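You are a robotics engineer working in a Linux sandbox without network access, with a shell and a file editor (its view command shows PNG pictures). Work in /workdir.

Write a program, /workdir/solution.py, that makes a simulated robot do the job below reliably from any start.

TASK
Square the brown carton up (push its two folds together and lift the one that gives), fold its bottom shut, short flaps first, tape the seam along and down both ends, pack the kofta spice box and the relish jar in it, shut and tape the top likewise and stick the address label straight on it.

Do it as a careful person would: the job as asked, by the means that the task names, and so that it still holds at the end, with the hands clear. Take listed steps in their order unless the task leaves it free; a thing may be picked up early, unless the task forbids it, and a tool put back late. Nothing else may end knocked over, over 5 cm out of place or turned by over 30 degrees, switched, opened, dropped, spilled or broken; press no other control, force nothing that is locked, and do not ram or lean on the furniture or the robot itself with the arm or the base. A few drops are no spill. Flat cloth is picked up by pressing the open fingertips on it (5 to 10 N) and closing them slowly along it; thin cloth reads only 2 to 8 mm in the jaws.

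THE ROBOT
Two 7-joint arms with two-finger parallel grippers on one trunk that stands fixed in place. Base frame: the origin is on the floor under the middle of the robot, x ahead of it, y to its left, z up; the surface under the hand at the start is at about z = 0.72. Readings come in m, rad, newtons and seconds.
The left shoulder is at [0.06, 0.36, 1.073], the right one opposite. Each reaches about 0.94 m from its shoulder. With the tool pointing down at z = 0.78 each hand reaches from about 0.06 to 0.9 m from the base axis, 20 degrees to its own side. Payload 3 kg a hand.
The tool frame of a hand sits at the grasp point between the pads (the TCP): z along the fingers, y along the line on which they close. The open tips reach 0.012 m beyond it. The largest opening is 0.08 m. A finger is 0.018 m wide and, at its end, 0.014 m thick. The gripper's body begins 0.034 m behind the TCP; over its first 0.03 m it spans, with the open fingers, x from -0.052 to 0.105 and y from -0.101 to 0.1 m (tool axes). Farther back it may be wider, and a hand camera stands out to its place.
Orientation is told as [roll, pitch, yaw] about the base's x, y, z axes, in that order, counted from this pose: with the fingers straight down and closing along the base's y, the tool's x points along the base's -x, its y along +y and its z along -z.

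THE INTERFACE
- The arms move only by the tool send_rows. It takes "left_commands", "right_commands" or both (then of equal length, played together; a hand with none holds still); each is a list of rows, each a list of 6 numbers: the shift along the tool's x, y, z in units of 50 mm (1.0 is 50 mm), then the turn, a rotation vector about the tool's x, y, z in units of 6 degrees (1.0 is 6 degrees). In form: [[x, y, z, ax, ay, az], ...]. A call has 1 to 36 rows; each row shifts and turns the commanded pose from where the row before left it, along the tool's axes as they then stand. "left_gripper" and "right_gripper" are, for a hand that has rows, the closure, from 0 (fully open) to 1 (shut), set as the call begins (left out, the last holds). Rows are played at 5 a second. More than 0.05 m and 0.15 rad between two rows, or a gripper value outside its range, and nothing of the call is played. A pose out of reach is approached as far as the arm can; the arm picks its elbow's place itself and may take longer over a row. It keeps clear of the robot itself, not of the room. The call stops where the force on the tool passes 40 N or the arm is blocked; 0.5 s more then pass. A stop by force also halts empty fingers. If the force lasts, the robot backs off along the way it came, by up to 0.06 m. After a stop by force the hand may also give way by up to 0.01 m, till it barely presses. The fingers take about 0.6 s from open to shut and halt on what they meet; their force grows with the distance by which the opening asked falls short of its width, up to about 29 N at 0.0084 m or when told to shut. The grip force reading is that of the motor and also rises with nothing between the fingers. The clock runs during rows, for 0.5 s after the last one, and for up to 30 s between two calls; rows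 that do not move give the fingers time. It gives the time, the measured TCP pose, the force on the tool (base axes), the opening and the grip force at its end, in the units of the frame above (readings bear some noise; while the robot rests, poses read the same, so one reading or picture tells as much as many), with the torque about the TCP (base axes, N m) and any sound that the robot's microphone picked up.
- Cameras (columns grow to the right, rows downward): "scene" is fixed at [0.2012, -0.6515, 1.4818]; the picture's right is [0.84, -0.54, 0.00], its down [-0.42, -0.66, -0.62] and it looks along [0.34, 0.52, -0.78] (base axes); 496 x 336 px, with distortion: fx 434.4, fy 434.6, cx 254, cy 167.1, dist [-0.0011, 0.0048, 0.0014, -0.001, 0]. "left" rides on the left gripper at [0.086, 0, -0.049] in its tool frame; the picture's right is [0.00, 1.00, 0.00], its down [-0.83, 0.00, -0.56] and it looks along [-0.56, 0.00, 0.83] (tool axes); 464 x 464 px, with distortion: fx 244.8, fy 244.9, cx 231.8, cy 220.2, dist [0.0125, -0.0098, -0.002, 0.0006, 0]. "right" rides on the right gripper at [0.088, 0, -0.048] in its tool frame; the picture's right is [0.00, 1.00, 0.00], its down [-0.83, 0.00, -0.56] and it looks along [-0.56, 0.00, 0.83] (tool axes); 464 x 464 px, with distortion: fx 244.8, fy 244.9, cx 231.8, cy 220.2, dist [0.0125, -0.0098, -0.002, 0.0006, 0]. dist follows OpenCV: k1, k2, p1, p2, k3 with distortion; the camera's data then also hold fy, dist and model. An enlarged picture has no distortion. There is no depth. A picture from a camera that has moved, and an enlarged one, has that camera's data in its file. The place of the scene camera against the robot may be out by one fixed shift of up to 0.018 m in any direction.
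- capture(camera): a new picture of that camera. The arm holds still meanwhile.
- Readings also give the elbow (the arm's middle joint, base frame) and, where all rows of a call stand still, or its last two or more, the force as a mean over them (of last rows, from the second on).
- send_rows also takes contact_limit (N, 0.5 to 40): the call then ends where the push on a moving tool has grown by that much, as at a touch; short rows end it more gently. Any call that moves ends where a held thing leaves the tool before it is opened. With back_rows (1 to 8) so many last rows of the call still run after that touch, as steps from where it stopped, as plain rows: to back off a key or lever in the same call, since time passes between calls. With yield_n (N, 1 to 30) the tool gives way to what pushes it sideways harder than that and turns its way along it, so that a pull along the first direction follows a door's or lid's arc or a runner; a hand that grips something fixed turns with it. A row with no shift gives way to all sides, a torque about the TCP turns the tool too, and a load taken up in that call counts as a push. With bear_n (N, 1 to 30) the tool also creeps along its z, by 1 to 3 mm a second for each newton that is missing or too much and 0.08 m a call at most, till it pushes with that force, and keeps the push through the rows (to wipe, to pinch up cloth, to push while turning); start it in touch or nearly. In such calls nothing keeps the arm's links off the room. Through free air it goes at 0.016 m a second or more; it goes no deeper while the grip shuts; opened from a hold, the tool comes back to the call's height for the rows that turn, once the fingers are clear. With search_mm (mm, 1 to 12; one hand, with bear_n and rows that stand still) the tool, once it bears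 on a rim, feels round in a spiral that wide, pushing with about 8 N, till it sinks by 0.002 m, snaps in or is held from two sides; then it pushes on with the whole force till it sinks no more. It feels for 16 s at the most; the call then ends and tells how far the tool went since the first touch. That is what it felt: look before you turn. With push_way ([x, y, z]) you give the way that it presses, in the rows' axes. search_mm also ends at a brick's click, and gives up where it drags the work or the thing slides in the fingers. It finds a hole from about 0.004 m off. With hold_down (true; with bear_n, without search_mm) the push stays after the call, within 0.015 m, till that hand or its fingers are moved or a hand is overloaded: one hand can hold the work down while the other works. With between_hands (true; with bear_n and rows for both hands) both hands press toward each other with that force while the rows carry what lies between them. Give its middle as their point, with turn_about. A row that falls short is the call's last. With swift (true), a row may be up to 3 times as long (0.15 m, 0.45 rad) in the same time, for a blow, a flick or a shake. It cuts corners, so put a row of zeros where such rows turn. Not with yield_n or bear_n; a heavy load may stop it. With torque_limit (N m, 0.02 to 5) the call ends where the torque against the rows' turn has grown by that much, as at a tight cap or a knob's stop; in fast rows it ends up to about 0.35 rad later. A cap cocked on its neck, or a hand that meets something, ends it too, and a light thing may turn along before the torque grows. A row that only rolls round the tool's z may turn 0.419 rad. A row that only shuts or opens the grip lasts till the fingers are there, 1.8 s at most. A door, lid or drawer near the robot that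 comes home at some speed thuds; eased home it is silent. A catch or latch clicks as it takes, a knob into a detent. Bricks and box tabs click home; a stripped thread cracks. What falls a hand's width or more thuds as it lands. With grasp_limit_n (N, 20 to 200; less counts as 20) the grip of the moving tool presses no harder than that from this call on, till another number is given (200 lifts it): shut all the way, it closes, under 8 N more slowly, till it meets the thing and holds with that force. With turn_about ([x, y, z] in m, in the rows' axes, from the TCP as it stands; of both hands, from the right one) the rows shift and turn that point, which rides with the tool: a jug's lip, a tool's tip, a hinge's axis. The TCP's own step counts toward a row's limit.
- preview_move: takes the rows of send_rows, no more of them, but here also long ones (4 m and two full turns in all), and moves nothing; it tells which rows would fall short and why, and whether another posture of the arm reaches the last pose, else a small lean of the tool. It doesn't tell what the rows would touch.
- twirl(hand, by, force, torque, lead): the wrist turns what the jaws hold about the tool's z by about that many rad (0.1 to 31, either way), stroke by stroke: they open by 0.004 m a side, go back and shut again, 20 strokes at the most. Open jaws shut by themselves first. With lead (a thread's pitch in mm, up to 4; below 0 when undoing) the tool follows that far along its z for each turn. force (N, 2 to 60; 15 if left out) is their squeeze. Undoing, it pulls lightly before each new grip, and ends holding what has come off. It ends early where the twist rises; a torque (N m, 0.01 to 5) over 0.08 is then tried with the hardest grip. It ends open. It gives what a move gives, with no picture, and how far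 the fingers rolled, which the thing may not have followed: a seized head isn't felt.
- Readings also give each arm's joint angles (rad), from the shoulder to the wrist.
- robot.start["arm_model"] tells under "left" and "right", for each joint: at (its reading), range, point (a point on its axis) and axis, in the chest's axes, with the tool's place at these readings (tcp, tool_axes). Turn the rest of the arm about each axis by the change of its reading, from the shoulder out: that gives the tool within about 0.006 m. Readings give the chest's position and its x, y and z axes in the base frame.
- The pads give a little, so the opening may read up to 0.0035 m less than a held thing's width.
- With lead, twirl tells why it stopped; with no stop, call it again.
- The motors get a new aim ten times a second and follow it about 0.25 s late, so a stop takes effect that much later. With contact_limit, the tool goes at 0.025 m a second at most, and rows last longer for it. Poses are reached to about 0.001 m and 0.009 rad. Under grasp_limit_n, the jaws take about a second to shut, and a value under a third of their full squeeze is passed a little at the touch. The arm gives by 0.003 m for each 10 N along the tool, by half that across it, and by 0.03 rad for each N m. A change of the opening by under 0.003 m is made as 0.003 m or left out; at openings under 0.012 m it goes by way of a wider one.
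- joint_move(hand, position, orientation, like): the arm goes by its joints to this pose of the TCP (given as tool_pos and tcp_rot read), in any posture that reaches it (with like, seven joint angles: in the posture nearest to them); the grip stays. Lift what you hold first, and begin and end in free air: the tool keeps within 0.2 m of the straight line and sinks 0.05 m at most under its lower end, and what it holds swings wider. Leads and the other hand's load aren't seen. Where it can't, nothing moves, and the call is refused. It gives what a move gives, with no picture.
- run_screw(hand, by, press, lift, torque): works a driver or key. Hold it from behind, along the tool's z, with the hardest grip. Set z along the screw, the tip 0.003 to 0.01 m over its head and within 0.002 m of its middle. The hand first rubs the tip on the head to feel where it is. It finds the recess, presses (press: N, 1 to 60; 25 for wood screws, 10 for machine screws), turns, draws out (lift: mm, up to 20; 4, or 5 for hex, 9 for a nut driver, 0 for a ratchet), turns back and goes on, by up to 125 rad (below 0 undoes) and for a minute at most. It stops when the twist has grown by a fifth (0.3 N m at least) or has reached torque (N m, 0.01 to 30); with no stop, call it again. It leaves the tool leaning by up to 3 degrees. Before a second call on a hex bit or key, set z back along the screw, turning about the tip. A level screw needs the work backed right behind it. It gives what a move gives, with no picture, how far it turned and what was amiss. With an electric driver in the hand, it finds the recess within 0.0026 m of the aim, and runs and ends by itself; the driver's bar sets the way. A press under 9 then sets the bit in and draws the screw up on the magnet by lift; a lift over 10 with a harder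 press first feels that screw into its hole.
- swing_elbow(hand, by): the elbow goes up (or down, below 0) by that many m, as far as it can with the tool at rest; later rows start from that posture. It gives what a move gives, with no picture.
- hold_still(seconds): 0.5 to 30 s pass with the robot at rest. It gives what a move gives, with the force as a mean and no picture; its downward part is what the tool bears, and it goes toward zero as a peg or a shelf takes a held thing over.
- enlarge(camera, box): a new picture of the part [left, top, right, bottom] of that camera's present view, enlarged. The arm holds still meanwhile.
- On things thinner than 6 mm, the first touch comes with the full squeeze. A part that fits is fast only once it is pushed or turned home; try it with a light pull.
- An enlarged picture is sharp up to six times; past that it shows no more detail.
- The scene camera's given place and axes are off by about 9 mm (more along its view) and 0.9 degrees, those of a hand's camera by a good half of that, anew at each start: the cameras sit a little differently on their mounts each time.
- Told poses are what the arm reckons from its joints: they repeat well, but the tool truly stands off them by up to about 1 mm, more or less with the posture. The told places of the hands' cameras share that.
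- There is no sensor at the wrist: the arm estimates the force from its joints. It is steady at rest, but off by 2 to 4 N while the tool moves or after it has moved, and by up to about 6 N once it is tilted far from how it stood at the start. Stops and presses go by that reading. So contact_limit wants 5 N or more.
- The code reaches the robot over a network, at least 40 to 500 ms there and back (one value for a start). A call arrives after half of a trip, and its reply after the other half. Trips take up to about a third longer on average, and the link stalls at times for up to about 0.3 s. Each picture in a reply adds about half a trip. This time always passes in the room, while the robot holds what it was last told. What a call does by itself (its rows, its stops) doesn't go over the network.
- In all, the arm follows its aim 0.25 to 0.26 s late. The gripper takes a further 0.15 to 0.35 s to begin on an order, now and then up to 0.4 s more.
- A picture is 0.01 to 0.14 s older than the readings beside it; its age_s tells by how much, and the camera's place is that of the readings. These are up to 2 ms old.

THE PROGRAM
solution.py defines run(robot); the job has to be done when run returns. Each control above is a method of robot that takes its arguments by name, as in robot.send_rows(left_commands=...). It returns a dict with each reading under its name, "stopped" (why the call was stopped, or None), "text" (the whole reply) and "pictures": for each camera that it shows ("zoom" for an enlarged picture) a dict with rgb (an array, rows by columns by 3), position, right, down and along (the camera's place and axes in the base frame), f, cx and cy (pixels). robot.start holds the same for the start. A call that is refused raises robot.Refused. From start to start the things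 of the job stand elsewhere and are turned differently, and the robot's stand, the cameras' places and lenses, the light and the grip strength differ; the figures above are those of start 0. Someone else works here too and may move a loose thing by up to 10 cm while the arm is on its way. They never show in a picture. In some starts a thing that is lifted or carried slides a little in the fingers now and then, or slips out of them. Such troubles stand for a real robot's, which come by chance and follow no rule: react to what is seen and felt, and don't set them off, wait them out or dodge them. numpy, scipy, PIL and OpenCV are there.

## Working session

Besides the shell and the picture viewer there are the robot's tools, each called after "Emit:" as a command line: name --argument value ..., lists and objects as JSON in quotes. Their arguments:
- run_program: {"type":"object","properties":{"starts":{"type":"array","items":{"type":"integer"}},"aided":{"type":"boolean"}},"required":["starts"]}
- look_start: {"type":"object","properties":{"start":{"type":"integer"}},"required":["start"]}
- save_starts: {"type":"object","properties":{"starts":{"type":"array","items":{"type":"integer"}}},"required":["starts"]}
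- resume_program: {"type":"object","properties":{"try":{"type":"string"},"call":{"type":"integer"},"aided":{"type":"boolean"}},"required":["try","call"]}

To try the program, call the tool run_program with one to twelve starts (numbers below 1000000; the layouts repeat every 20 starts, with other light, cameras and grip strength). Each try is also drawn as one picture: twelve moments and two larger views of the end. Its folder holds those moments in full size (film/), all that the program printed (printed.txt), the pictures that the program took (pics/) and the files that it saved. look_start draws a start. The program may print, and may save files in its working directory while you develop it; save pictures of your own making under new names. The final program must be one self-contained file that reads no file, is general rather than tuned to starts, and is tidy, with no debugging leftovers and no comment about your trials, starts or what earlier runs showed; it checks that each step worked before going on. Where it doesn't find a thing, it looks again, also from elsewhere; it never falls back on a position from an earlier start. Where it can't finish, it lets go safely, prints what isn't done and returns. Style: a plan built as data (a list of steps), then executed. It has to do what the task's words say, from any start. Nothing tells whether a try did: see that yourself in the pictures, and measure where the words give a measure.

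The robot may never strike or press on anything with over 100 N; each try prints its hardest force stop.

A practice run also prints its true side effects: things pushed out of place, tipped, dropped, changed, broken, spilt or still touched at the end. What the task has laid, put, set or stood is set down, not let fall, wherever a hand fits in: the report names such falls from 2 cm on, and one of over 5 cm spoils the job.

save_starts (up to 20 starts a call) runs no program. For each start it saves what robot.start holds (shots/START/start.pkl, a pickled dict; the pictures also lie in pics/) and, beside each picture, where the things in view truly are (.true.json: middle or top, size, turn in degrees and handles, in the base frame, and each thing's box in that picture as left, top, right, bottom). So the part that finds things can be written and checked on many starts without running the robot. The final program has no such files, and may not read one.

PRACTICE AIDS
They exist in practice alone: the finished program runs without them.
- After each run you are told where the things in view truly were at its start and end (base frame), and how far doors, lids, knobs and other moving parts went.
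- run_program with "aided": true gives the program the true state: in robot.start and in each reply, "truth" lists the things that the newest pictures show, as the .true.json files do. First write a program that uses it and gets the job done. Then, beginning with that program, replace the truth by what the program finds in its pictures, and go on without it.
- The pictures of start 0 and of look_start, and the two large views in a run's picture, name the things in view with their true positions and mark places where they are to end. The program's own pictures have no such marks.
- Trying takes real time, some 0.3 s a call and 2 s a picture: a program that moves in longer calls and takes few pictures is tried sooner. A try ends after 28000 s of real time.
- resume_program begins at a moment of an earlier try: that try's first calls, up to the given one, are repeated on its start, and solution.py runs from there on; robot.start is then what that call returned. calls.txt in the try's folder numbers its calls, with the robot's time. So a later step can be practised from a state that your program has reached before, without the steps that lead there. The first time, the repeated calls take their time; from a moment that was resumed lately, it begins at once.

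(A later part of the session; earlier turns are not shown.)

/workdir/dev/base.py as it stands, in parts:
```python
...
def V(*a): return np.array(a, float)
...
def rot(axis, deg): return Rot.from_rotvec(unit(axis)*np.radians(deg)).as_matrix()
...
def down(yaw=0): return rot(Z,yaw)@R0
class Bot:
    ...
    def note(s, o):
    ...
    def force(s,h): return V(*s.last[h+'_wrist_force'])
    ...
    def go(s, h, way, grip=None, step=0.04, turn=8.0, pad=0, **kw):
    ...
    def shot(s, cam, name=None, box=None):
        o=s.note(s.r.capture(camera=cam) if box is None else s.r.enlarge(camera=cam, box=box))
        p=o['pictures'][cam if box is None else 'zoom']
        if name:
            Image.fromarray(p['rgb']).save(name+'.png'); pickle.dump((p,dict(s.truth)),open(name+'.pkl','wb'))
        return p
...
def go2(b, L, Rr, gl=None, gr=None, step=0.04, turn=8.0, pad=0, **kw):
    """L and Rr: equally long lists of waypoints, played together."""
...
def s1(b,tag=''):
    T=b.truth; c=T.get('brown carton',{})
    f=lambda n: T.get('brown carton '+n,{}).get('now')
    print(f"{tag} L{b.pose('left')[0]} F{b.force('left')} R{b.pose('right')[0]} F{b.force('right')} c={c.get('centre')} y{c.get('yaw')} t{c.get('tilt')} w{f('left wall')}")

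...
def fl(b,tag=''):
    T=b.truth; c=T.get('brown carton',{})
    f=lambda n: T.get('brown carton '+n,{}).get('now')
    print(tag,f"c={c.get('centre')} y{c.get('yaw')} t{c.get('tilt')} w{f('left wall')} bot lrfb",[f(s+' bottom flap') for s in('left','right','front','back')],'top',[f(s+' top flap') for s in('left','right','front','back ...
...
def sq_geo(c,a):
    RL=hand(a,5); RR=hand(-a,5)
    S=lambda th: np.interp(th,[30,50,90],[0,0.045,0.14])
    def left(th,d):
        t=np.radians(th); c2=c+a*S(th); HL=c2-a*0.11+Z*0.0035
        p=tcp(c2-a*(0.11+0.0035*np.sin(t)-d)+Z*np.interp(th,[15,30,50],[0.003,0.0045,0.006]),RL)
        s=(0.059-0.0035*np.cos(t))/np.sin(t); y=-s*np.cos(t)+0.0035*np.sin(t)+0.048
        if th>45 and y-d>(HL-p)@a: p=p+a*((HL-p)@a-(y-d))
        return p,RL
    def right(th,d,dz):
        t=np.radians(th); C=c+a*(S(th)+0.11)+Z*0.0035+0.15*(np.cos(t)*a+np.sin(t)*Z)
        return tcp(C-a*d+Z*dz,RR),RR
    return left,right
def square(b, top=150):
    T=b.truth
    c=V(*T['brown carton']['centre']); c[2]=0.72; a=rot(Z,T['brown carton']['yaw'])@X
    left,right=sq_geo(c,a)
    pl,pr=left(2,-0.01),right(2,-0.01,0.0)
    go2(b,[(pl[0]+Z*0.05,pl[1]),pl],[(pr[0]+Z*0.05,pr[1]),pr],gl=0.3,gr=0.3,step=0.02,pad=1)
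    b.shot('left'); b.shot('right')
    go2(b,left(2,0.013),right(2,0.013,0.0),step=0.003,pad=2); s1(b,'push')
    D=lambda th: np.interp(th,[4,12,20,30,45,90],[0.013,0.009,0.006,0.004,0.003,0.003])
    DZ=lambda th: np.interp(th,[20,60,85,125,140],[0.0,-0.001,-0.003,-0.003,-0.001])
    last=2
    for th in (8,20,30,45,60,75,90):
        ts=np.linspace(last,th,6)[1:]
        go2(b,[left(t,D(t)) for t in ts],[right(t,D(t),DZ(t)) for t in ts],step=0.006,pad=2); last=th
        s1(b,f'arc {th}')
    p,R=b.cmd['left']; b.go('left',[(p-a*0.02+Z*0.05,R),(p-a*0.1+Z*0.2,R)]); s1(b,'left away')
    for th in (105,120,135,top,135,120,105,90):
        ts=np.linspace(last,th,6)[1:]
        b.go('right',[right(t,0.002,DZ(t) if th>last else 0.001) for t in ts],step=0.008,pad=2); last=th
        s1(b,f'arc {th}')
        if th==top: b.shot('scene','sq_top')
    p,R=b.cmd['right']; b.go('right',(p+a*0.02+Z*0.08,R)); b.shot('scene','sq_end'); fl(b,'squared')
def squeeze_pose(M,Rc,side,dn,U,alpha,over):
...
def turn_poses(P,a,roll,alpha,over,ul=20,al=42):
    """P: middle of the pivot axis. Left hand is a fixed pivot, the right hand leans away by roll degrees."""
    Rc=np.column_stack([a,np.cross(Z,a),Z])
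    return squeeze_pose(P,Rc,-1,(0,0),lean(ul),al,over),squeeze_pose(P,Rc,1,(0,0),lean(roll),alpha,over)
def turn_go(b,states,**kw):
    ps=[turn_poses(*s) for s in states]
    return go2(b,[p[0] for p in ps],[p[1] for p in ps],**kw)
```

View /workdir/m0.png

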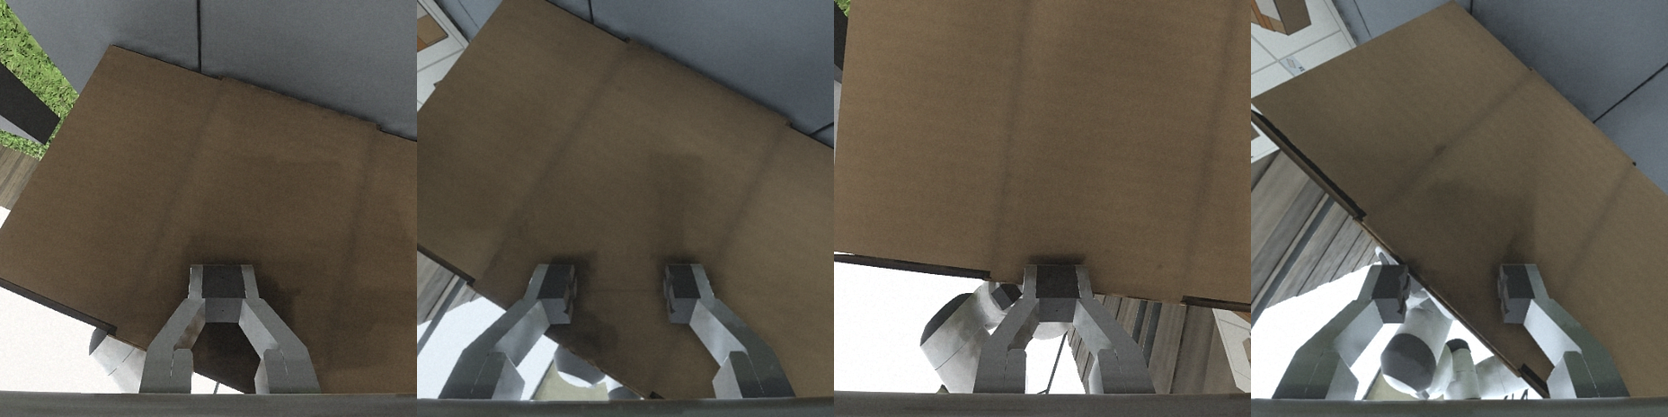

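```bash
cd /workdir/dev; cat > e11.py <<'E'
def run(robot):
    b=Bot(robot); b.shot('scene'); b.shot('right')
    a=-Y; P=V(0.554-0.0,-0.316,0.7985+0.03); al=48; u0=0
    turn_go(b,[(P+Z*0.12,a,u0,al,-0.03)],gl=1.0,gr=0.5,pad=1); s1(b,'above')
    turn_go(b,[(P+Z*0.01,a,u0,al,-0.015)],step=0.02,pad=3); s1(b,'beside')
    turn_go(b,[(P+Z*0.02,a,u0,al,-0.015)],step=0.004,pad=3); s1(b,'free up')
    turn_go(b,[(P+Z*0.01,a,u0,al,-0.015)],step=0.004,pad=3); s1(b,'free down')
    turn_go(b,[(P+Z*0.01,a,u0,al,0.011)],step=0.004,pad=3); s1(b,'squeezed')
    for z in (0.005,0.0,-0.005,0.0,0.005,0.01,0.015,0.02):
        turn_go(b,[(P+Z*z,a,u0,al,0.011)],step=0.005,pad=3); s1(b,f'z {z}')
    b.note(robot.hold_still(seconds=4)); s1(b,'held')
    b.shot('left','l1'); b.shot('right','r1')
E
cat base.py e11.py > ../solution.py
```

```text
(no output)
```

Emit:
resume_program --try "runs/017_start1" --call 23 --aided true

```text
start 1: the program ran to its end; ended at 75 s after 18 calls; force stops 0; side effects: kit carton right is still touched; kit carton left is still touched; picture: runs/022_start1/film.png
truly, at the start (base frame, m): brown carton middle [0.55, -0.175, 0.722], turned -90.0 degrees; kofta spice box middle [0.508, 0.16, 0.74], turned 68.0 degrees; brown carton inside top [0.505, -0.175, 0.798], turned -90.0 degrees; relish jar middle [0.414, 0.169, 0.752], turned 52.0 degrees; address label middle [0.645, 0.08, 0.795], turned -90.0 degrees; brown carton back wall middle [0.55, -0.325, 0.731], turned to 178.0 degrees (shut 90.0, open 0.0); brown carton left wall middle [0.55, -0.14, 0.728], turned to 2.0 degrees (shut 90.0, open 0.0); brown carton back top flap middle [0.639, -0.325, 0.731], turned to 0.0 degrees (shut 90.0, open 0.0); brown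 carton front top flap middle [0.639, -0.175, 0.722], turned to 0.0 degrees (shut 90.0, open 0.0); brown carton left top flap middle [0.635, -0.14, 0.728], turned to 0.0 degrees (shut 90.0, open 0.0); brown carton back bottom flap middle [0.461, -0.325, 0.731], turned to 0.0 degrees (shut 90.0, open 0.0); brown carton front bottom flap middle [0.461, -0.175, 0.722], turned to 0.0 degrees (shut 90.0, open 0.0); label feeder middle [0.671, 0.08, 0.757], turned -90.0 degrees; brown carton left bottom flap middle [0.465, -0.14, 0.728], turned to 0.0 degrees (shut 90.0, open 0.0); brown carton right bottom flap middle [0.465, -0.36, 0.724], turned to -0.0 degrees (shut 90.0, open 0.0); leaflet middle [0.899, -0.25, 0.853], turned -90.0 degrees
truly, at the end (base frame, m): brown carton middle [0.554, -0.297, 0.752], turned -90.0 degrees; brown carton right wall middle [0.553, -0.419, 0.857], turned to 62.5 degrees (shut 90.0, open 0.0); brown carton left wall middle [0.554, -0.204, 0.797], turned to 62.5 degrees (shut 90.0, open 0.0); brown carton right top flap middle [0.638, -0.419, 0.856], turned to -0.0 degrees (shut 90.0, open 0.0); brown carton right bottom flap middle [0.468, -0.418, 0.856], turned to -0.0 degrees (shut 90.0, open 0.0); brown carton left top flap middle [0.639, -0.204, 0.797], turned to 0.0 degrees (shut 90.0, open 0.0); brown carton left bottom flap middle [0.469, -0.203, 0.797], turned to 0.0 degrees (shut 90.0, open 0.0); brown carton back wall middle [0.554, -0.326, 0.902], turned to 117.5 degrees (shut 90.0, open 0.0); brown carton back top flap middle [0.642, -0.326, 0.902], turned to 0.0 degrees (shut 90.0, open 0.0); brown carton back bottom flap middle [0.465, -0.325, 0.902], turned to 0.0 degrees (shut 90.0, open 0.0); brown carton front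 top flap middle [0.643, -0.297, 0.752], turned to 0.2 degrees (shut 90.0, open 0.0); brown carton front bottom flap middle [0.465, -0.296, 0.752], turned to 0.1 degrees (shut 90.0, open 0.0); red tape gun middle [0.514, -0.606, 0.749], turned 10.0 degrees; leaflet middle [0.899, -0.25, 0.853], turned -90.0 degrees
truly, parts that move: brown carton back wall turns from 90 (shut) to 0 (open) degrees: 178 at the start, 92 to 178 on the way, 117.5 at the end; brown carton left wall turns from 90 (shut) to 0 (open) degrees: 2 at the start, 2 to 88 on the way, 62.5 at the end; brown carton back top flap turns from 90 (shut) to 0 (open) degrees: 0 at the start, 0 to 0 on the way, 0 at the end; brown carton front top flap turns from 90 (shut) to 0 (open) degrees: 0 at the start, 0 to 0.2 on the way, 0.2 at the end; brown carton left top flap turns from 90 (shut) to 0 (open) degrees: 0 at the start, 0 to 0 on the way, 0 at the end; brown carton back bottom flap turns from 90 (shut) to 0 (open) degrees: 0 at the start, 0 to 0 on the way, 0 at the end; brown carton front bottom flap turns from 90 (shut) to 0 (open) degrees: 0 at the start, 0 to 0.1 on the way, 0.1 at the end; brown carton left bottom flap turns from 90 (shut) to 0 (open) degrees: 0 at the start, 0 to 0 on the way, 0 at the end
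above L[ 0.5549 -0.1579  0.9504] F[-2.5  0.  -0.3] R[ 0.5545 -0.4746  0.95  ] F[-0.3  0.3  3.7] c=[0.554, -0.316, 0.722] y-90.0 t0 w88.0
beside L[ 0.5557 -0.1726  0.841 ] F[-1.7 -0.7 -0.2] R[ 0.5542 -0.4593  0.8392] F[-0.8  0.1  3.4] c=[0.554, -0.316, 0.722] y-90.0 t0 w88.0
free up L[ 0.5555 -0.1725  0.8507] F[-1.5 -0.5 -0.6] R[ 0.5541 -0.4591  0.8495] F[ 0.3 -0.1  0. ] c=[0.554, -0.316, 0.722] y-90.0 t0 w88.0
free down L[ 0.5552 -0.1728  0.8407] F[-1.1 -0.1 -0.3] R[ 0.554  -0.4591  0.8393] F[-0.1  0.5  3.9] c=[0.554, -0.316, 0.722] y-90.0 t0 w88.0
squeezed L[ 0.5568 -0.1961  0.8412] F[-0.7  7.7  0.2] R[ 0.5549 -0.4376  0.8406] F[-0.9 -9.4  3.6] c=[0.554, -0.298, 0.746] y-90.0 t13 w65.4
z 0.005 L[ 0.558  -0.1954  0.8366] F[-0.1 10.   1.9] R[ 0.5551 -0.4386  0.8355] F[-0.6 -9.9  4.3] c=[0.554, -0.298, 0.744] y-90.0 t12 w66.3
z 0.0 L[ 0.5577 -0.1946  0.8316] F[-2.6 11.4  1.8] R[ 0.5546 -0.4392  0.8313] F[ -0.2 -10.9   5.4] c=[0.554, -0.299, 0.742] y-90.0 t11 w67.1
z -0.005 L[ 0.558  -0.1939  0.8269] F[-1.5 13.7  3.8] R[ 0.5545 -0.4402  0.8261] F[ -0.7 -11.9   6.4] c=[0.554, -0.299, 0.74] y-90.0 t9 w68.2
z 0.0 L[ 0.558  -0.1949  0.8317] F[-2.1 11.3  2.5] R[ 0.5548 -0.4393  0.8313] F[  0.  -11.7   3. ] c=[0.554, -0.299, 0.742] y-90.0 t11 w67.0
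z 0.005 L[ 0.5571 -0.1954  0.8367] F[-1.1  9.1  1.8] R[ 0.5548 -0.438   0.8354] F[-0.6 -9.6  3.7] c=[0.554, -0.298, 0.744] y-90.0 t12 w66.0
z 0.01 L[ 0.557  -0.1963  0.8413] F[-1.8  6.8  0.4] R[ 0.5544 -0.4369  0.8405] F[-0.6 -7.9  3.3] c=[0.554, -0.298, 0.747] y-90.0 t13 w64.7
z 0.015 L[ 0.5565 -0.1967  0.8458] F[-1.5  5.4  0.5] R[ 0.5546 -0.4356  0.8449] F[ 0.2 -6.2  2. ] c=[0.554, -0.297, 0.749] y-90.0 t14 w63.7
z 0.02 L[ 0.5564 -0.1976  0.8506] F[-1.2  4.1 -1.8] R[ 0.5543 -0.4341  0.8498] F[ 0.3 -4.5  1.6] c=[0.554, -0.297, 0.752] y-90.0 t16 w62.5
held L[ 0.5565 -0.1976  0.8506] F[-1.2  3.8 -1.8] R[ 0.5543 -0.4341  0.8498] F[ 0.2 -4.6  1.8] c=[0.554, -0.297, 0.752] y-90.0 t16 w62.5
```

```bash
cd /workdir/dev; cat > e13.py <<'E'
def run(robot):
    b=Bot(robot); b.shot('right')
    def low(R,w):
        cs=[V(x,s*y,0.012) for x in (-0.009,0.009) for s in (-1,1) for y in (w/2,w/2+0.014)]
        return min((R@c)[2] for c in cs)
    def test(name,R,xy,z0,w):
        p=V(*xy,z0-low(R,w))
        b.go('right',[(p+Z*0.04,R),(p+Z*0.004,R)],grip=1-w/0.08,pad=1); f0=b.force('right')
        b.go('right',(p-Z*0.003,R),step=0.002,pad=2); f1=b.force('right')-f0; c0=V(*b.truth['brown carton']['centre'])
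        b.go('right',(p-Z*0.003+X*0.015,R),step=0.003,pad=0); f2=b.force('right')-f0; c1=V(*b.truth['brown carton']['centre'])
        b.go('right',(p-Z*0.003,R),step=0.003,pad=0); f3=b.force('right')-f0; c2=V(*b.truth['brown carton']['centre'])
        print(name,'press',f1,'fwd',f2,'back',f3,'carton moved',(c1-c0)[0].round(3),(c2-c1)[0].round(3))
        b.go('right',(p+Z*0.04,R))
    for where,xy,z0 in (('carton',(0.55,-0.25),0.7325),('table',(0.37,-0.25),0.72)):
        D=down(90)
        test(where+' flat',D,xy,z0,0.03)
        test(where+' tilt10',rot(X,-10)@D,xy,z0,0.03)
        test(where+' tilt-10',rot(X,10)@D,xy,z0,0.03)
        test(where+' tilt-40',rot(X,-40)@D,xy,z0,0.03)
        test(where+' side12',rot(Y,12)@D,xy,z0,0.0)
E
cat base.py e13.py > ../solution.py; python - <<'E'
import sys; sys.path.insert(0,'/workdir/dev')
from base import *
print((rot(X,-40)@down(90)).round(2))
E
```

```text
[[-0.   -1.    0.  ]
 [-0.77  0.   -0.64]
 [ 0.64 -0.   -0.77]]
```

```bash
cd /workdir/dev; sed -i "s/('table',(0.37,-0.25),0.72)/('table',(0.46,-0.03),0.72)/; s/b=Bot(robot); b.shot('right')/b=Bot(robot); b.shot('right'); b.go('left',(V(0.4,0.5,1.05),down()))/" e13.py; cat base.py e13.py > ../solution.py
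```

```text
(no output)
```

Emit:
run_program --starts '[1]' --aided true

```text
start 1: the program ran to its end; ended at 89 s after 52 calls; force stops 3, the hardest at 40 N; side effects: none; picture: runs/023_start1/film.png
truly, at the start (base frame, m): brown carton middle [0.55, -0.175, 0.722], turned -90.0 degrees; kofta spice box middle [0.508, 0.16, 0.74], turned 68.0 degrees; brown carton inside top [0.505, -0.175, 0.798], turned -90.0 degrees; relish jar middle [0.414, 0.169, 0.752], turned 52.0 degrees; address label middle [0.645, 0.08, 0.795], turned -90.0 degrees; brown carton back wall middle [0.55, -0.325, 0.731], turned to 178.0 degrees (shut 90.0, open 0.0); brown carton left wall middle [0.55, -0.14, 0.728], turned to 2.0 degrees (shut 90.0, open 0.0); brown carton back top flap middle [0.639, -0.325, 0.731], turned to 0.0 degrees (shut 90.0, open 0.0); brown carton front top flap middle [0.639, -0.175, 0.722], turned to 0.0 degrees (shut 90.0, open 0.0); brown carton left top flap middle [0.635, -0.14, 0.728], turned to 0.0 degrees (shut 90.0, open 0.0); brown carton back bottom flap middle [0.461, -0.325, 0.731], turned to 0.0 degrees (shut 90.0, open 0.0); brown carton front bottom flap middle [0.461, -0.175, 0.722], turned to 0.0 degrees (shut 90.0, open 0.0); label feeder middle [0.671, 0.08, 0.757], turned -90.0 degrees; brown carton left bottom flap middle [0.465, -0.14, 0.728], turned to 0.0 degrees (shut 90.0, open 0.0); brown carton right bottom flap middle [0.465, -0.36, 0.724], turned to -0.0 degrees (shut 90.0, open 0.0); leaflet middle [0.899, -0.25, 0.853], turned -90.0 degrees
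truly, at the end (base frame, m): brown carton middle [0.557, -0.173, 0.722], turned -91.0 degrees; kofta spice box middle [0.508, 0.16, 0.74], turned 68.0 degrees; brown carton inside top [0.512, -0.173, 0.798], turned -91.0 degrees; relish jar middle [0.414, 0.169, 0.752], turned 52.0 degrees; address label middle [0.645, 0.08, 0.795], turned -90.0 degrees; brown carton left bottom flap middle [0.473, -0.137, 0.728], turned to 0.0 degrees (shut 90.0, open 0.0); brown carton front bottom flap middle [0.468, -0.172, 0.722], turned to 0.1 degrees (shut 90.0, open 0.0); brown carton left wall middle [0.557, -0.138, 0.728], turned to 2.0 degrees (shut 90.0, open 0.0); brown carton left top flap middle [0.642, -0.14, 0.728], turned to 0.0 degrees (shut 90.0, open 0.0); brown carton front top flap middle [0.646, -0.175, 0.722], turned to 0.1 degrees (shut 90.0, open 0.0); label feeder middle [0.671, 0.08, 0.757], turned -90.0 degrees; brown carton back bottom flap middle [0.465, -0.322, 0.731], turned to 0.0 degrees (shut 90.0, open 0.0); brown carton back wall middle [0.554, -0.323, 0.731], turned to 178.0 degrees (shut 90.0, open 0.0); brown carton back top flap middle [0.643, -0.325, 0.731], turned to 0.0 degrees (shut 90.0, open 0.0)
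truly, parts that move: brown carton back wall turns from 90 (shut) to 0 (open) degrees: 178 at the start, 178 to 178 on the way, 178 at the end; brown carton left wall turns from 90 (shut) to 0 (open) degrees: 2 at the start, 2 to 2 on the way, 2 at the end; brown carton back top flap turns from 90 (shut) to 0 (open) degrees: 0 at the start, 0 to 0 on the way, 0 at the end; brown carton front top flap turns from 90 (shut) to 0 (open) degrees: 0 at the start, 0 to 0.1 on the way, 0.1 at the end; brown carton left top flap turns from 90 (shut) to 0 (open) degrees: 0 at the start, 0 to 0 on the way, 0 at the end; brown carton back bottom flap turns from 90 (shut) to 0 (open) degrees: 0 at the start, 0 to 0 on the way, 0 at the end; brown carton front bottom flap turns from 90 (shut) to 0 (open) degrees: 0 at the start, 0 to 0.1 on the way, 0.1 at the end; brown carton left bottom flap turns from 90 (shut) to 0 (open) degrees: 0 at the start, 0 to 0 on the way, 0 at the end
carton flat press [-3.7 -0.7 12.1] fwd [-5.7  0.9  9.4] back [5.4 1.2 8.2] carton moved 0.012 -0.012
carton tilt10 press [-3.2 -1.2  9.6] fwd [-5.4  1.4  7.8] back [5.8 0.8 6.8] carton moved 0.014 -0.011
carton tilt-10 press [-2.4  1.9 10.1] fwd [-6.5  2.4 10.6] back [4.7 2.5 8.1] carton moved 0.014 -0.011
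carton tilt-40 press [-2.7 -0.5 11.4] fwd [-4.8  0.   9.9] back [4.4 1.2 8.5] carton moved 0.013 -0.011
carton side12 press [-3.5 -0.5  8.4] fwd [-4.7  0.5  6.6] back [ 3.7 -0.7  4.3] carton moved 0.014 -0.011
  stopped right stopped in row 4 (right hand): the force on the tool passed its limit at 40 N (the readings are from after the
table flat press [-3.  -4.1 10. ] fwd [-6.9 -1.4 14.6] back [ 0.7 -0.6  0.4] carton moved 0.0 0.0
  stopped right stopped in row 5 (right hand): the force on the tool passed its limit at 40 N (the readings are from after the
table tilt10 press [-3.3 -3.8  8.8] fwd [-7.   0.3  8.5] back [-0.4  0.2 -0.4] carton moved 0.0 0.0
  stopped right stopped in row 3 (right hand): the force on the tool passed its limit at 40 N (the readings are from after the
table tilt-10 press [-1.2 -1.5  7.8] fwd [ 1.   0.  -1.1] back [ 3.1 -3.   5.5] carton moved 0.0 0.0
table tilt-40 press [-1.9 -3.   9.6] fwd [-7.8 -0.4  7.2] back [ 5.4 -0.2  4. ] carton moved 0.0 0.0
table side12 press [-4.3 -2.1  8.2] fwd [-11.1  -0.1   8.3] back [ 6.3 -1.5  3.1] carton moved 0.0 0.0
```

```bash
cd /workdir/dev; python - <<'E'
s=open('e13.py').read()
i=s.index("    for where")
s=s[:i]+'''    D=down(90)
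    for where,xy,z0 in (('left wall',(0.55,-0.16),0.7305),('left flap',(0.465,-0.16),0.7305),('back flap',(0.465,-0.26),0.7325)):
        test(where+' flat',D,xy,z0,0.01)
        test(where+' tilt-40',rot(X,-40)@D,xy,z0,0.0)
'''
open('e13.py','w').write(s)
E
cat base.py e13.py > ../solution.py
```

```text
(no output)
```

Emit:
run_program --starts '[1]' --aided true

```text
start 1: the program ran to its end; ended at 57 s after 32 calls; force stops 0; side effects: none; picture: runs/024_start1/film.png
truly, at the start (base frame, m): brown carton middle [0.55, -0.175, 0.722], turned -90.0 degrees; kofta spice box middle [0.508, 0.16, 0.74], turned 68.0 degrees; brown carton inside top [0.505, -0.175, 0.798], turned -90.0 degrees; relish jar middle [0.414, 0.169, 0.752], turned 52.0 degrees; address label middle [0.645, 0.08, 0.795], turned -90.0 degrees; brown carton back wall middle [0.55, -0.325, 0.731], turned to 178.0 degrees (shut 90.0, open 0.0); brown carton left wall middle [0.55, -0.14, 0.728], turned to 2.0 degrees (shut 90.0, open 0.0); brown carton back top flap middle [0.639, -0.325, 0.731], turned to 0.0 degrees (shut 90.0, open 0.0); brown carton front top flap middle [0.639, -0.175, 0.722], turned to 0.0 degrees (shut 90.0, open 0.0); brown carton left top flap middle [0.635, -0.14, 0.728], turned to 0.0 degrees (shut 90.0, open 0.0); brown carton back bottom flap middle [0.461, -0.325, 0.731], turned to 0.0 degrees (shut 90.0, open 0.0); brown carton front bottom flap middle [0.461, -0.175, 0.722], turned to 0.0 degrees (shut 90.0, open 0.0); label feeder middle [0.671, 0.08, 0.757], turned -90.0 degrees; brown carton left bottom flap middle [0.465, -0.14, 0.728], turned to 0.0 degrees (shut 90.0, open 0.0); brown carton right bottom flap middle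 [0.465, -0.36, 0.724], turned to -0.0 degrees (shut 90.0, open 0.0); leaflet middle [0.899, -0.25, 0.853], turned -90.0 degrees
truly, at the end (base frame, m): brown carton middle [0.559, -0.171, 0.722], turned -87.0 degrees; kofta spice box middle [0.508, 0.16, 0.74], turned 68.0 degrees; relish jar middle [0.414, 0.169, 0.752], turned 52.0 degrees; address label middle [0.645, 0.08, 0.795], turned -90.0 degrees; brown carton back bottom flap middle [0.478, -0.325, 0.731], turned to 0.5 degrees (shut 90.0, open 0.0); brown carton front bottom flap middle [0.471, -0.175, 0.722], turned to 0.1 degrees (shut 90.0, open 0.0); brown carton back wall middle [0.567, -0.321, 0.731], turned to 178.0 degrees (shut 90.0, open 0.0); brown carton left bottom flap middle [0.473, -0.14, 0.728], turned to 0.3 degrees (shut 90.0, open 0.0); brown carton left wall middle [0.558, -0.136, 0.728], turned to 2.0 degrees (shut 90.0, open 0.0); brown carton back top flap middle [0.655, -0.316, 0.731], turned to 0.0 degrees (shut 90.0, open 0.0); brown carton front top flap middle [0.648, -0.167, 0.722], turned to 0.0 degrees (shut 90.0, open 0.0); brown carton left top flap middle [0.642, -0.132, 0.728], turned to 0.0 degrees (shut 90.0, open 0.0); red tape gun middle [0.514, -0.606, 0.749], turned 10.0 degrees; label feeder middle [0.671, 0.08, 0.757], turned -90.0 degrees; leaflet middle [0.899, -0.25, 0.853], turned -90.0 degrees
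truly, parts that move: brown carton back wall turns from 90 (shut) to 0 (open) degrees: 178 at the start, 178 to 178 on the way, 178 at the end; brown carton left wall turns from 90 (shut) to 0 (open) degrees: 2 at the start, 2 to 2 on the way, 2 at the end; brown carton back top flap turns from 90 (shut) to 0 (open) degrees: 0 at the start, 0 to 0 on the way, 0 at the end; brown carton front top flap turns from 90 (shut) to 0 (open) degrees: 0 at the start, 0 to 0 on the way, 0 at the end; brown carton left top flap turns from 90 (shut) to 0 (open) degrees: 0 at the start, 0 to 0 on the way, 0 at the end; brown carton back bottom flap turns from 90 (shut) to 0 (open) degrees: 0 at the start, 0 to 0.5 on the way, 0.5 at the end; brown carton front bottom flap turns from 90 (shut) to 0 (open) degrees: 0 at the start, 0 to 0.1 on the way, 0.1 at the end; brown carton left bottom flap turns from 90 (shut) to 0 (open) degrees: 0 at the start, 0 to 0.4 on the way, 0.3 at the end
left wall flat press [-3.1 -1.1 11.2] fwd [-4.7 -0.2  9.2] back [ 4.9 -0.4  8.4] carton moved 0.012 -0.009
left wall tilt-40 press [-3.6 -2.4  7.7] fwd [-5.5  0.   8. ] back [4.2 0.3 6.4] carton moved 0.012 -0.01
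left flap flat press [-3.4 -0.7  9.2] fwd [-6.1  1.1  8. ] back [3.1 0.9 6. ] carton moved 0.013 -0.011
left flap tilt-40 press [-3.3 -2.5 10.5] fwd [-5.  -0.1  8.9] back [ 4.  -0.1  6.2] carton moved 0.013 -0.011
back flap flat press [-2.1 -1.4  7.5] fwd [-3.7 -1.1  6.6] back [ 2.9 -0.8  5.4] carton moved 0.013 -0.011
back flap tilt-40 press [-2.  -1.3  7.8] fwd [-5.5  0.5  6.7] back [ 5.  -0.3  6. ] carton moved 0.013 -0.011
```

```bash
cd /workdir/dev; cat > e11.py <<'E'
def run(robot):
    b=Bot(robot); b.shot('scene'); b.shot('right')
    a=-Y; P=V(0.554-0.0,-0.316,0.7985+0.0); u0=0
    def go(P,al,ul,over,**kw):
        l,r=turn_poses(P,a,0,al,over,ul=10,al=ul); go2(b,l,r,**kw)
    go(P+Z*0.14,48,45,-0.03,gl=0.6,gr=0.6,pad=1); s1(b,'above')
    go(P,48,45,-0.015,step=0.02,pad=1); s1(b,'beside')
    go(P,48,45,0.004,step=0.004,pad=1); s1(b,'squeezed')
    go(P+X*0.015,48,45,0.004,step=0.004,pad=0); s1(b,'fwd')
    go(P,48,45,0.004,step=0.004,pad=0); s1(b,'back')
    go(P+Z*0.015,48,45,0.004,step=0.015,pad=0); s1(b,'up fast')
    go(P+Z*0.015,48,45,0.004,pad=3); s1(b,'wait')
    go(P,48,45,0.004,step=0.005,pad=0); s1(b,'down')
    go(P,48,45,-0.015,step=0.005,pad=0); s1(b,'free')
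    P=P+Z*0.048
    go(P,88,88,-0.015,pad=1); s1(b,'beside')
    go(P,88,88,0.004,step=0.004,pad=1); s1(b,'squeezed')
    go(P+X*0.015,88,88,0.004,step=0.004,pad=0); s1(b,'fwd')
    go(P+X*0.015+Z*0.012,88,88,0.004,step=0.004,pad=0); s1(b,'up')
    go(P+X*0.015+Z*0.012,88,88,0.004,pad=5); s1(b,'wait')
E
cat base.py e11.py > ../solution.py
```

```text
(no output)
```

Emit:
resume_program --try "runs/017_start1" --call 23 --aided true

```text
start 1: the program ran to its end; ended at 70 s after 16 calls; force stops 5, the hardest at 48 N; side effects: kit carton right is still touched; kit carton left is still touched; picture: runs/025_start1/film.png
truly, at the start (base frame, m): brown carton middle [0.55, -0.175, 0.722], turned -90.0 degrees; kofta spice box middle [0.508, 0.16, 0.74], turned 68.0 degrees; brown carton inside top [0.505, -0.175, 0.798], turned -90.0 degrees; relish jar middle [0.414, 0.169, 0.752], turned 52.0 degrees; address label middle [0.645, 0.08, 0.795], turned -90.0 degrees; brown carton back wall middle [0.55, -0.325, 0.731], turned to 178.0 degrees (shut 90.0, open 0.0); brown carton left wall middle [0.55, -0.14, 0.728], turned to 2.0 degrees (shut 90.0, open 0.0); brown carton back top flap middle [0.639, -0.325, 0.731], turned to 0.0 degrees (shut 90.0, open 0.0); brown carton front top flap middle [0.639, -0.175, 0.722], turned to 0.0 degrees (shut 90.0, open 0.0); brown carton left top flap middle [0.635, -0.14, 0.728], turned to 0.0 degrees (shut 90.0, open 0.0); brown carton back bottom flap middle [0.461, -0.325, 0.731], turned to 0.0 degrees (shut 90.0, open 0.0); brown carton front bottom flap middle [0.461, -0.175, 0.722], turned to 0.0 degrees (shut 90.0, open 0.0); label feeder middle [0.671, 0.08, 0.757], turned -90.0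 degrees; brown carton left bottom flap middle [0.465, -0.14, 0.728], turned to 0.0 degrees (shut 90.0, open 0.0); brown carton right bottom flap middle [0.465, -0.36, 0.724], turned to -0.0 degrees (shut 90.0, open 0.0); leaflet middle [0.899, -0.25, 0.853], turned -90.0 degrees
truly, at the end (base frame, m): brown carton middle [0.558, -0.312, 0.724], turned -91.0 degrees; kofta spice box middle [0.508, 0.16, 0.74], turned 68.0 degrees; relish jar middle [0.414, 0.169, 0.752], turned 52.0 degrees; address label middle [0.645, 0.08, 0.795], turned -90.0 degrees; brown carton left wall middle [0.561, -0.203, 0.802], turned to 89.1 degrees (shut 90.0, open 0.0); brown carton right wall middle [0.556, -0.426, 0.799], turned to 89.1 degrees (shut 90.0, open 0.0); brown carton right top flap middle [0.641, -0.428, 0.798], turned to -0.0 degrees (shut 90.0, open 0.0); brown carton left top flap middle [0.646, -0.205, 0.801], turned to 0.0 degrees (shut 90.0, open 0.0); brown carton left bottom flap middle [0.476, -0.201, 0.803], turned to 0.0 degrees (shut 90.0, open 0.0); brown carton right bottom flap middle [0.471, -0.425, 0.8], turned to -0.0 degrees (shut 90.0, open 0.0); brown carton back wall middle [0.559, -0.317, 0.877], turned to 90.9 degrees (shut 90.0, open 0.0); brown carton back top flap middle [0.648, -0.319, 0.876], turned to 0.0 degrees (shut 90.0, open 0.0); brown carton back bottom flap middle [0.47, -0.315, 0.878], turned to 0.0 degrees (shut 90.0, open 0.0); brown carton front bottom flap middle [0.469, -0.31, 0.725], turned to 0.2 degrees (shut 90.0, open 0.0); label feeder middle [0.671, 0.08, 0.757], turned -90.0 degrees; leaflet middle [0.899, -0.25, 0.853], turned -90.0 degrees
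truly, parts that move: brown carton back wall turns from 90 (shut) to 0 (open) degrees: 178 at the start, 90 to 178 on the way, 90.9 at the end; brown carton left wall turns from 90 (shut) to 0 (open) degrees: 2 at the start, 2 to 90 on the way, 89.1 at the end; brown carton back top flap turns from 90 (shut) to 0 (open) degrees: 0 at the start, 0 to 0 on the way, 0 at the end; brown carton front top flap turns from 90 (shut) to 0 (open) degrees: 0 at the start, 0 to 0.6 on the way, 0.6 at the end; brown carton left top flap turns from 90 (shut) to 0 (open) degrees: 0 at the start, 0 to 0 on the way, 0 at the end; brown carton back bottom flap turns from 90 (shut) to 0 (open) degrees: 0 at the start, 0 to 0 on the way, 0 at the end; brown carton front bottom flap turns from 90 (shut) to 0 (open) degrees: 0 at the start, 0 to 0.2 on the way, 0.2 at the end; brown carton left bottom flap turns from 90 (shut) to 0 (open) degrees: 0 at the start, 0 to 0 on the way, 0 at the end
577  0.9401] F[-2.1  0.  -0.9] R[ 0.5548 -0.4746  0.9399] F[0.2 0.7 3.6] c=[0.554, -0.316, 0.722] y-90.0 t0 w88.0
  stopped2 stopped in row 9 (right hand): the force on the tool passed its limit at 40 N (the readings are from after the
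beside L[ 0.5547 -0.1715  0.8133] F[-1.  -0.2 -1. ] R[ 0.5545 -0.4617  0.8129] F[-0.1  0.2  5.4] c=[0.554, -0.316, 0.722] y-90.0 t0 w88.0
squeezed L[ 0.5545 -0.1891  0.8004] F[-1.5  4.2  0. ] R[ 0.5545 -0.4463  0.8065] F[-1.  -9.8 16.1] c=[0.554, -0.315, 0.722] y-90.0 t0 w88.1
fwd L[ 0.5707 -0.1887  0.8009] F[-1.7  6.3 -0.4] R[ 0.569  -0.4453  0.807 ] F[-6.1 -8.  16.6] c=[0.554, -0.315, 0.722] y-91.0 t0 w88.7
back L[ 0.5558 -0.1882  0.8006] F[-0.6  7.7  0. ] R[ 0.5573 -0.445   0.8068] F[ 6.8 -7.8 16.3] c=[0.555, -0.316, 0.722] y-90.0 t0 w89.4
up fast L[ 0.5561 -0.1877  0.8151] F[-1.7  8.7 -1. ] R[ 0.5534 -0.4445  0.8153] F[-0.3 -8.5  1.1] c=[0.555, -0.315, 0.722] y-90.0 t0 w89.6
wait L[ 0.556  -0.1877  0.8151] F[-1.9  8.8 -0.8] R[ 0.5534 -0.4446  0.8155] F[-0.4 -8.5  0.7] c=[0.555, -0.315, 0.722] y-90.0 t0 w89.6
down L[ 0.5553 -0.1877  0.8007] F[-1.5  8.5 -0.3] R[ 0.5543 -0.4444  0.8048] F[-1.6 -6.7 15.3] c=[0.555, -0.316, 0.722] y-90.0 t0 w90.0
free L[ 0.554  -0.1727  0.8013] F[-2.2 -0.5  0.5] R[ 0.5547 -0.4579  0.8048] F[ 0.1  5.8 14.2] c=[0.555, -0.316, 0.722] y-90.0 t0 w88.0
  stopped2 stopped in row 4 (right hand): the force on the tool passed its limit at 44 N (the readings are from after the
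beside L[ 0.5536 -0.174   0.815 ] F[-0.4 -1.1 -1. ] R[ 0.5577 -0.4686  0.8299] F[-2.2 -0.4  2.9] c=[0.555, -0.316, 0.722] y-90.0 t0 w88.0
  stopped2 stopped in row 6 (right hand): the force on the tool passed its limit at 44 N (the readings are from after the
squeezed L[ 0.5528 -0.1852  0.8257] F[-0.4 -1.6 -0.7] R[ 0.5599 -0.4594  0.8469] F[ 1.6 -0.1  5.9] c=[0.555, -0.316, 0.722] y-90.0 t0 w88.0
  stopped2 stopped in row 5 (right hand): the force on the tool passed its limit at 48 N (the readings are from after the
fwd L[ 0.56   -0.1888  0.8309] F[ 1.  -2.7 -1.1] R[ 0.5666 -0.4551  0.8515] F[1.4 0.3 4.3] c=[0.555, -0.316, 0.722] y-90.0 t0 w88.0
  stopped2 stopped in row 6 (right hand): the force on the tool passed its limit at 40 N (the readings are from after the
up L[ 0.5645 -0.191   0.8462] F[-2.1 -0.8  0.6] R[ 0.5689 -0.4447  0.8554] F[-1.6 -0.6  2.3] c=[0.557, -0.314, 0.722] y-91.0 t0 w88.0
wait L[ 0.5685 -0.1902  0.8493] F[-4.3  7.8 -1.8] R[ 0.5692 -0.4427  0.8527] F[ 0.4 -7.7 10.5] c=[0.558, -0.312, 0.724] y-91.0 t1 w89.1
```

```bash
cd /workdir/dev; python - <<'E'
s=open('base.py').read()
s=s.replace("S=lambda th: np.interp(th,[30,50,90],[0,0.045,0.14])","S=lambda th: np.interp(th,[30,50,90],[0,0.04,0.085])")
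s=s.replace("for th in (105,120,135,top,135,120,105,90):","for th in (105,120,top,120,105,90):")
s=s.replace("        if th==top: b.shot('scene','sq_top')\n","")
s=s.replace("b.shot('scene','sq_end'); fl(b,'squared')","b.shot('right'); fl(b,'squared')")
open('base.py','w').write(s)
E
cat > e14.py <<'E'
def run(robot):
    b=Bot(robot); square(b,137)
    T=b.truth; c=V(*T['brown carton']['centre']); a=rot(Z,T['brown carton']['yaw'])@X
    P=c+Z*0.1
    def go(P,al,ul,over,**kw):
        l,r=turn_poses(P,a,0,al,over,ul=10,al=ul); go2(b,l,r,**kw)
    go(P+Z*0.14,45,45,-0.03,gl=0.6,gr=0.6,pad=1); s1(b,'above')
    go(P,45,45,-0.015,step=0.02,pad=1); s1(b,'beside')
    go(P,45,45,0.004,step=0.004,pad=1); s1(b,'squeezed')
    go(P+X*0.015,45,45,0.004,step=0.004,pad=0); s1(b,'fwd')
    go(P+X*0.015+Z*0.015,45,45,0.004,step=0.004,pad=0); s1(b,'up')
E
cat base.py e14.py > ../solution.py
```

```text
(no output)
```

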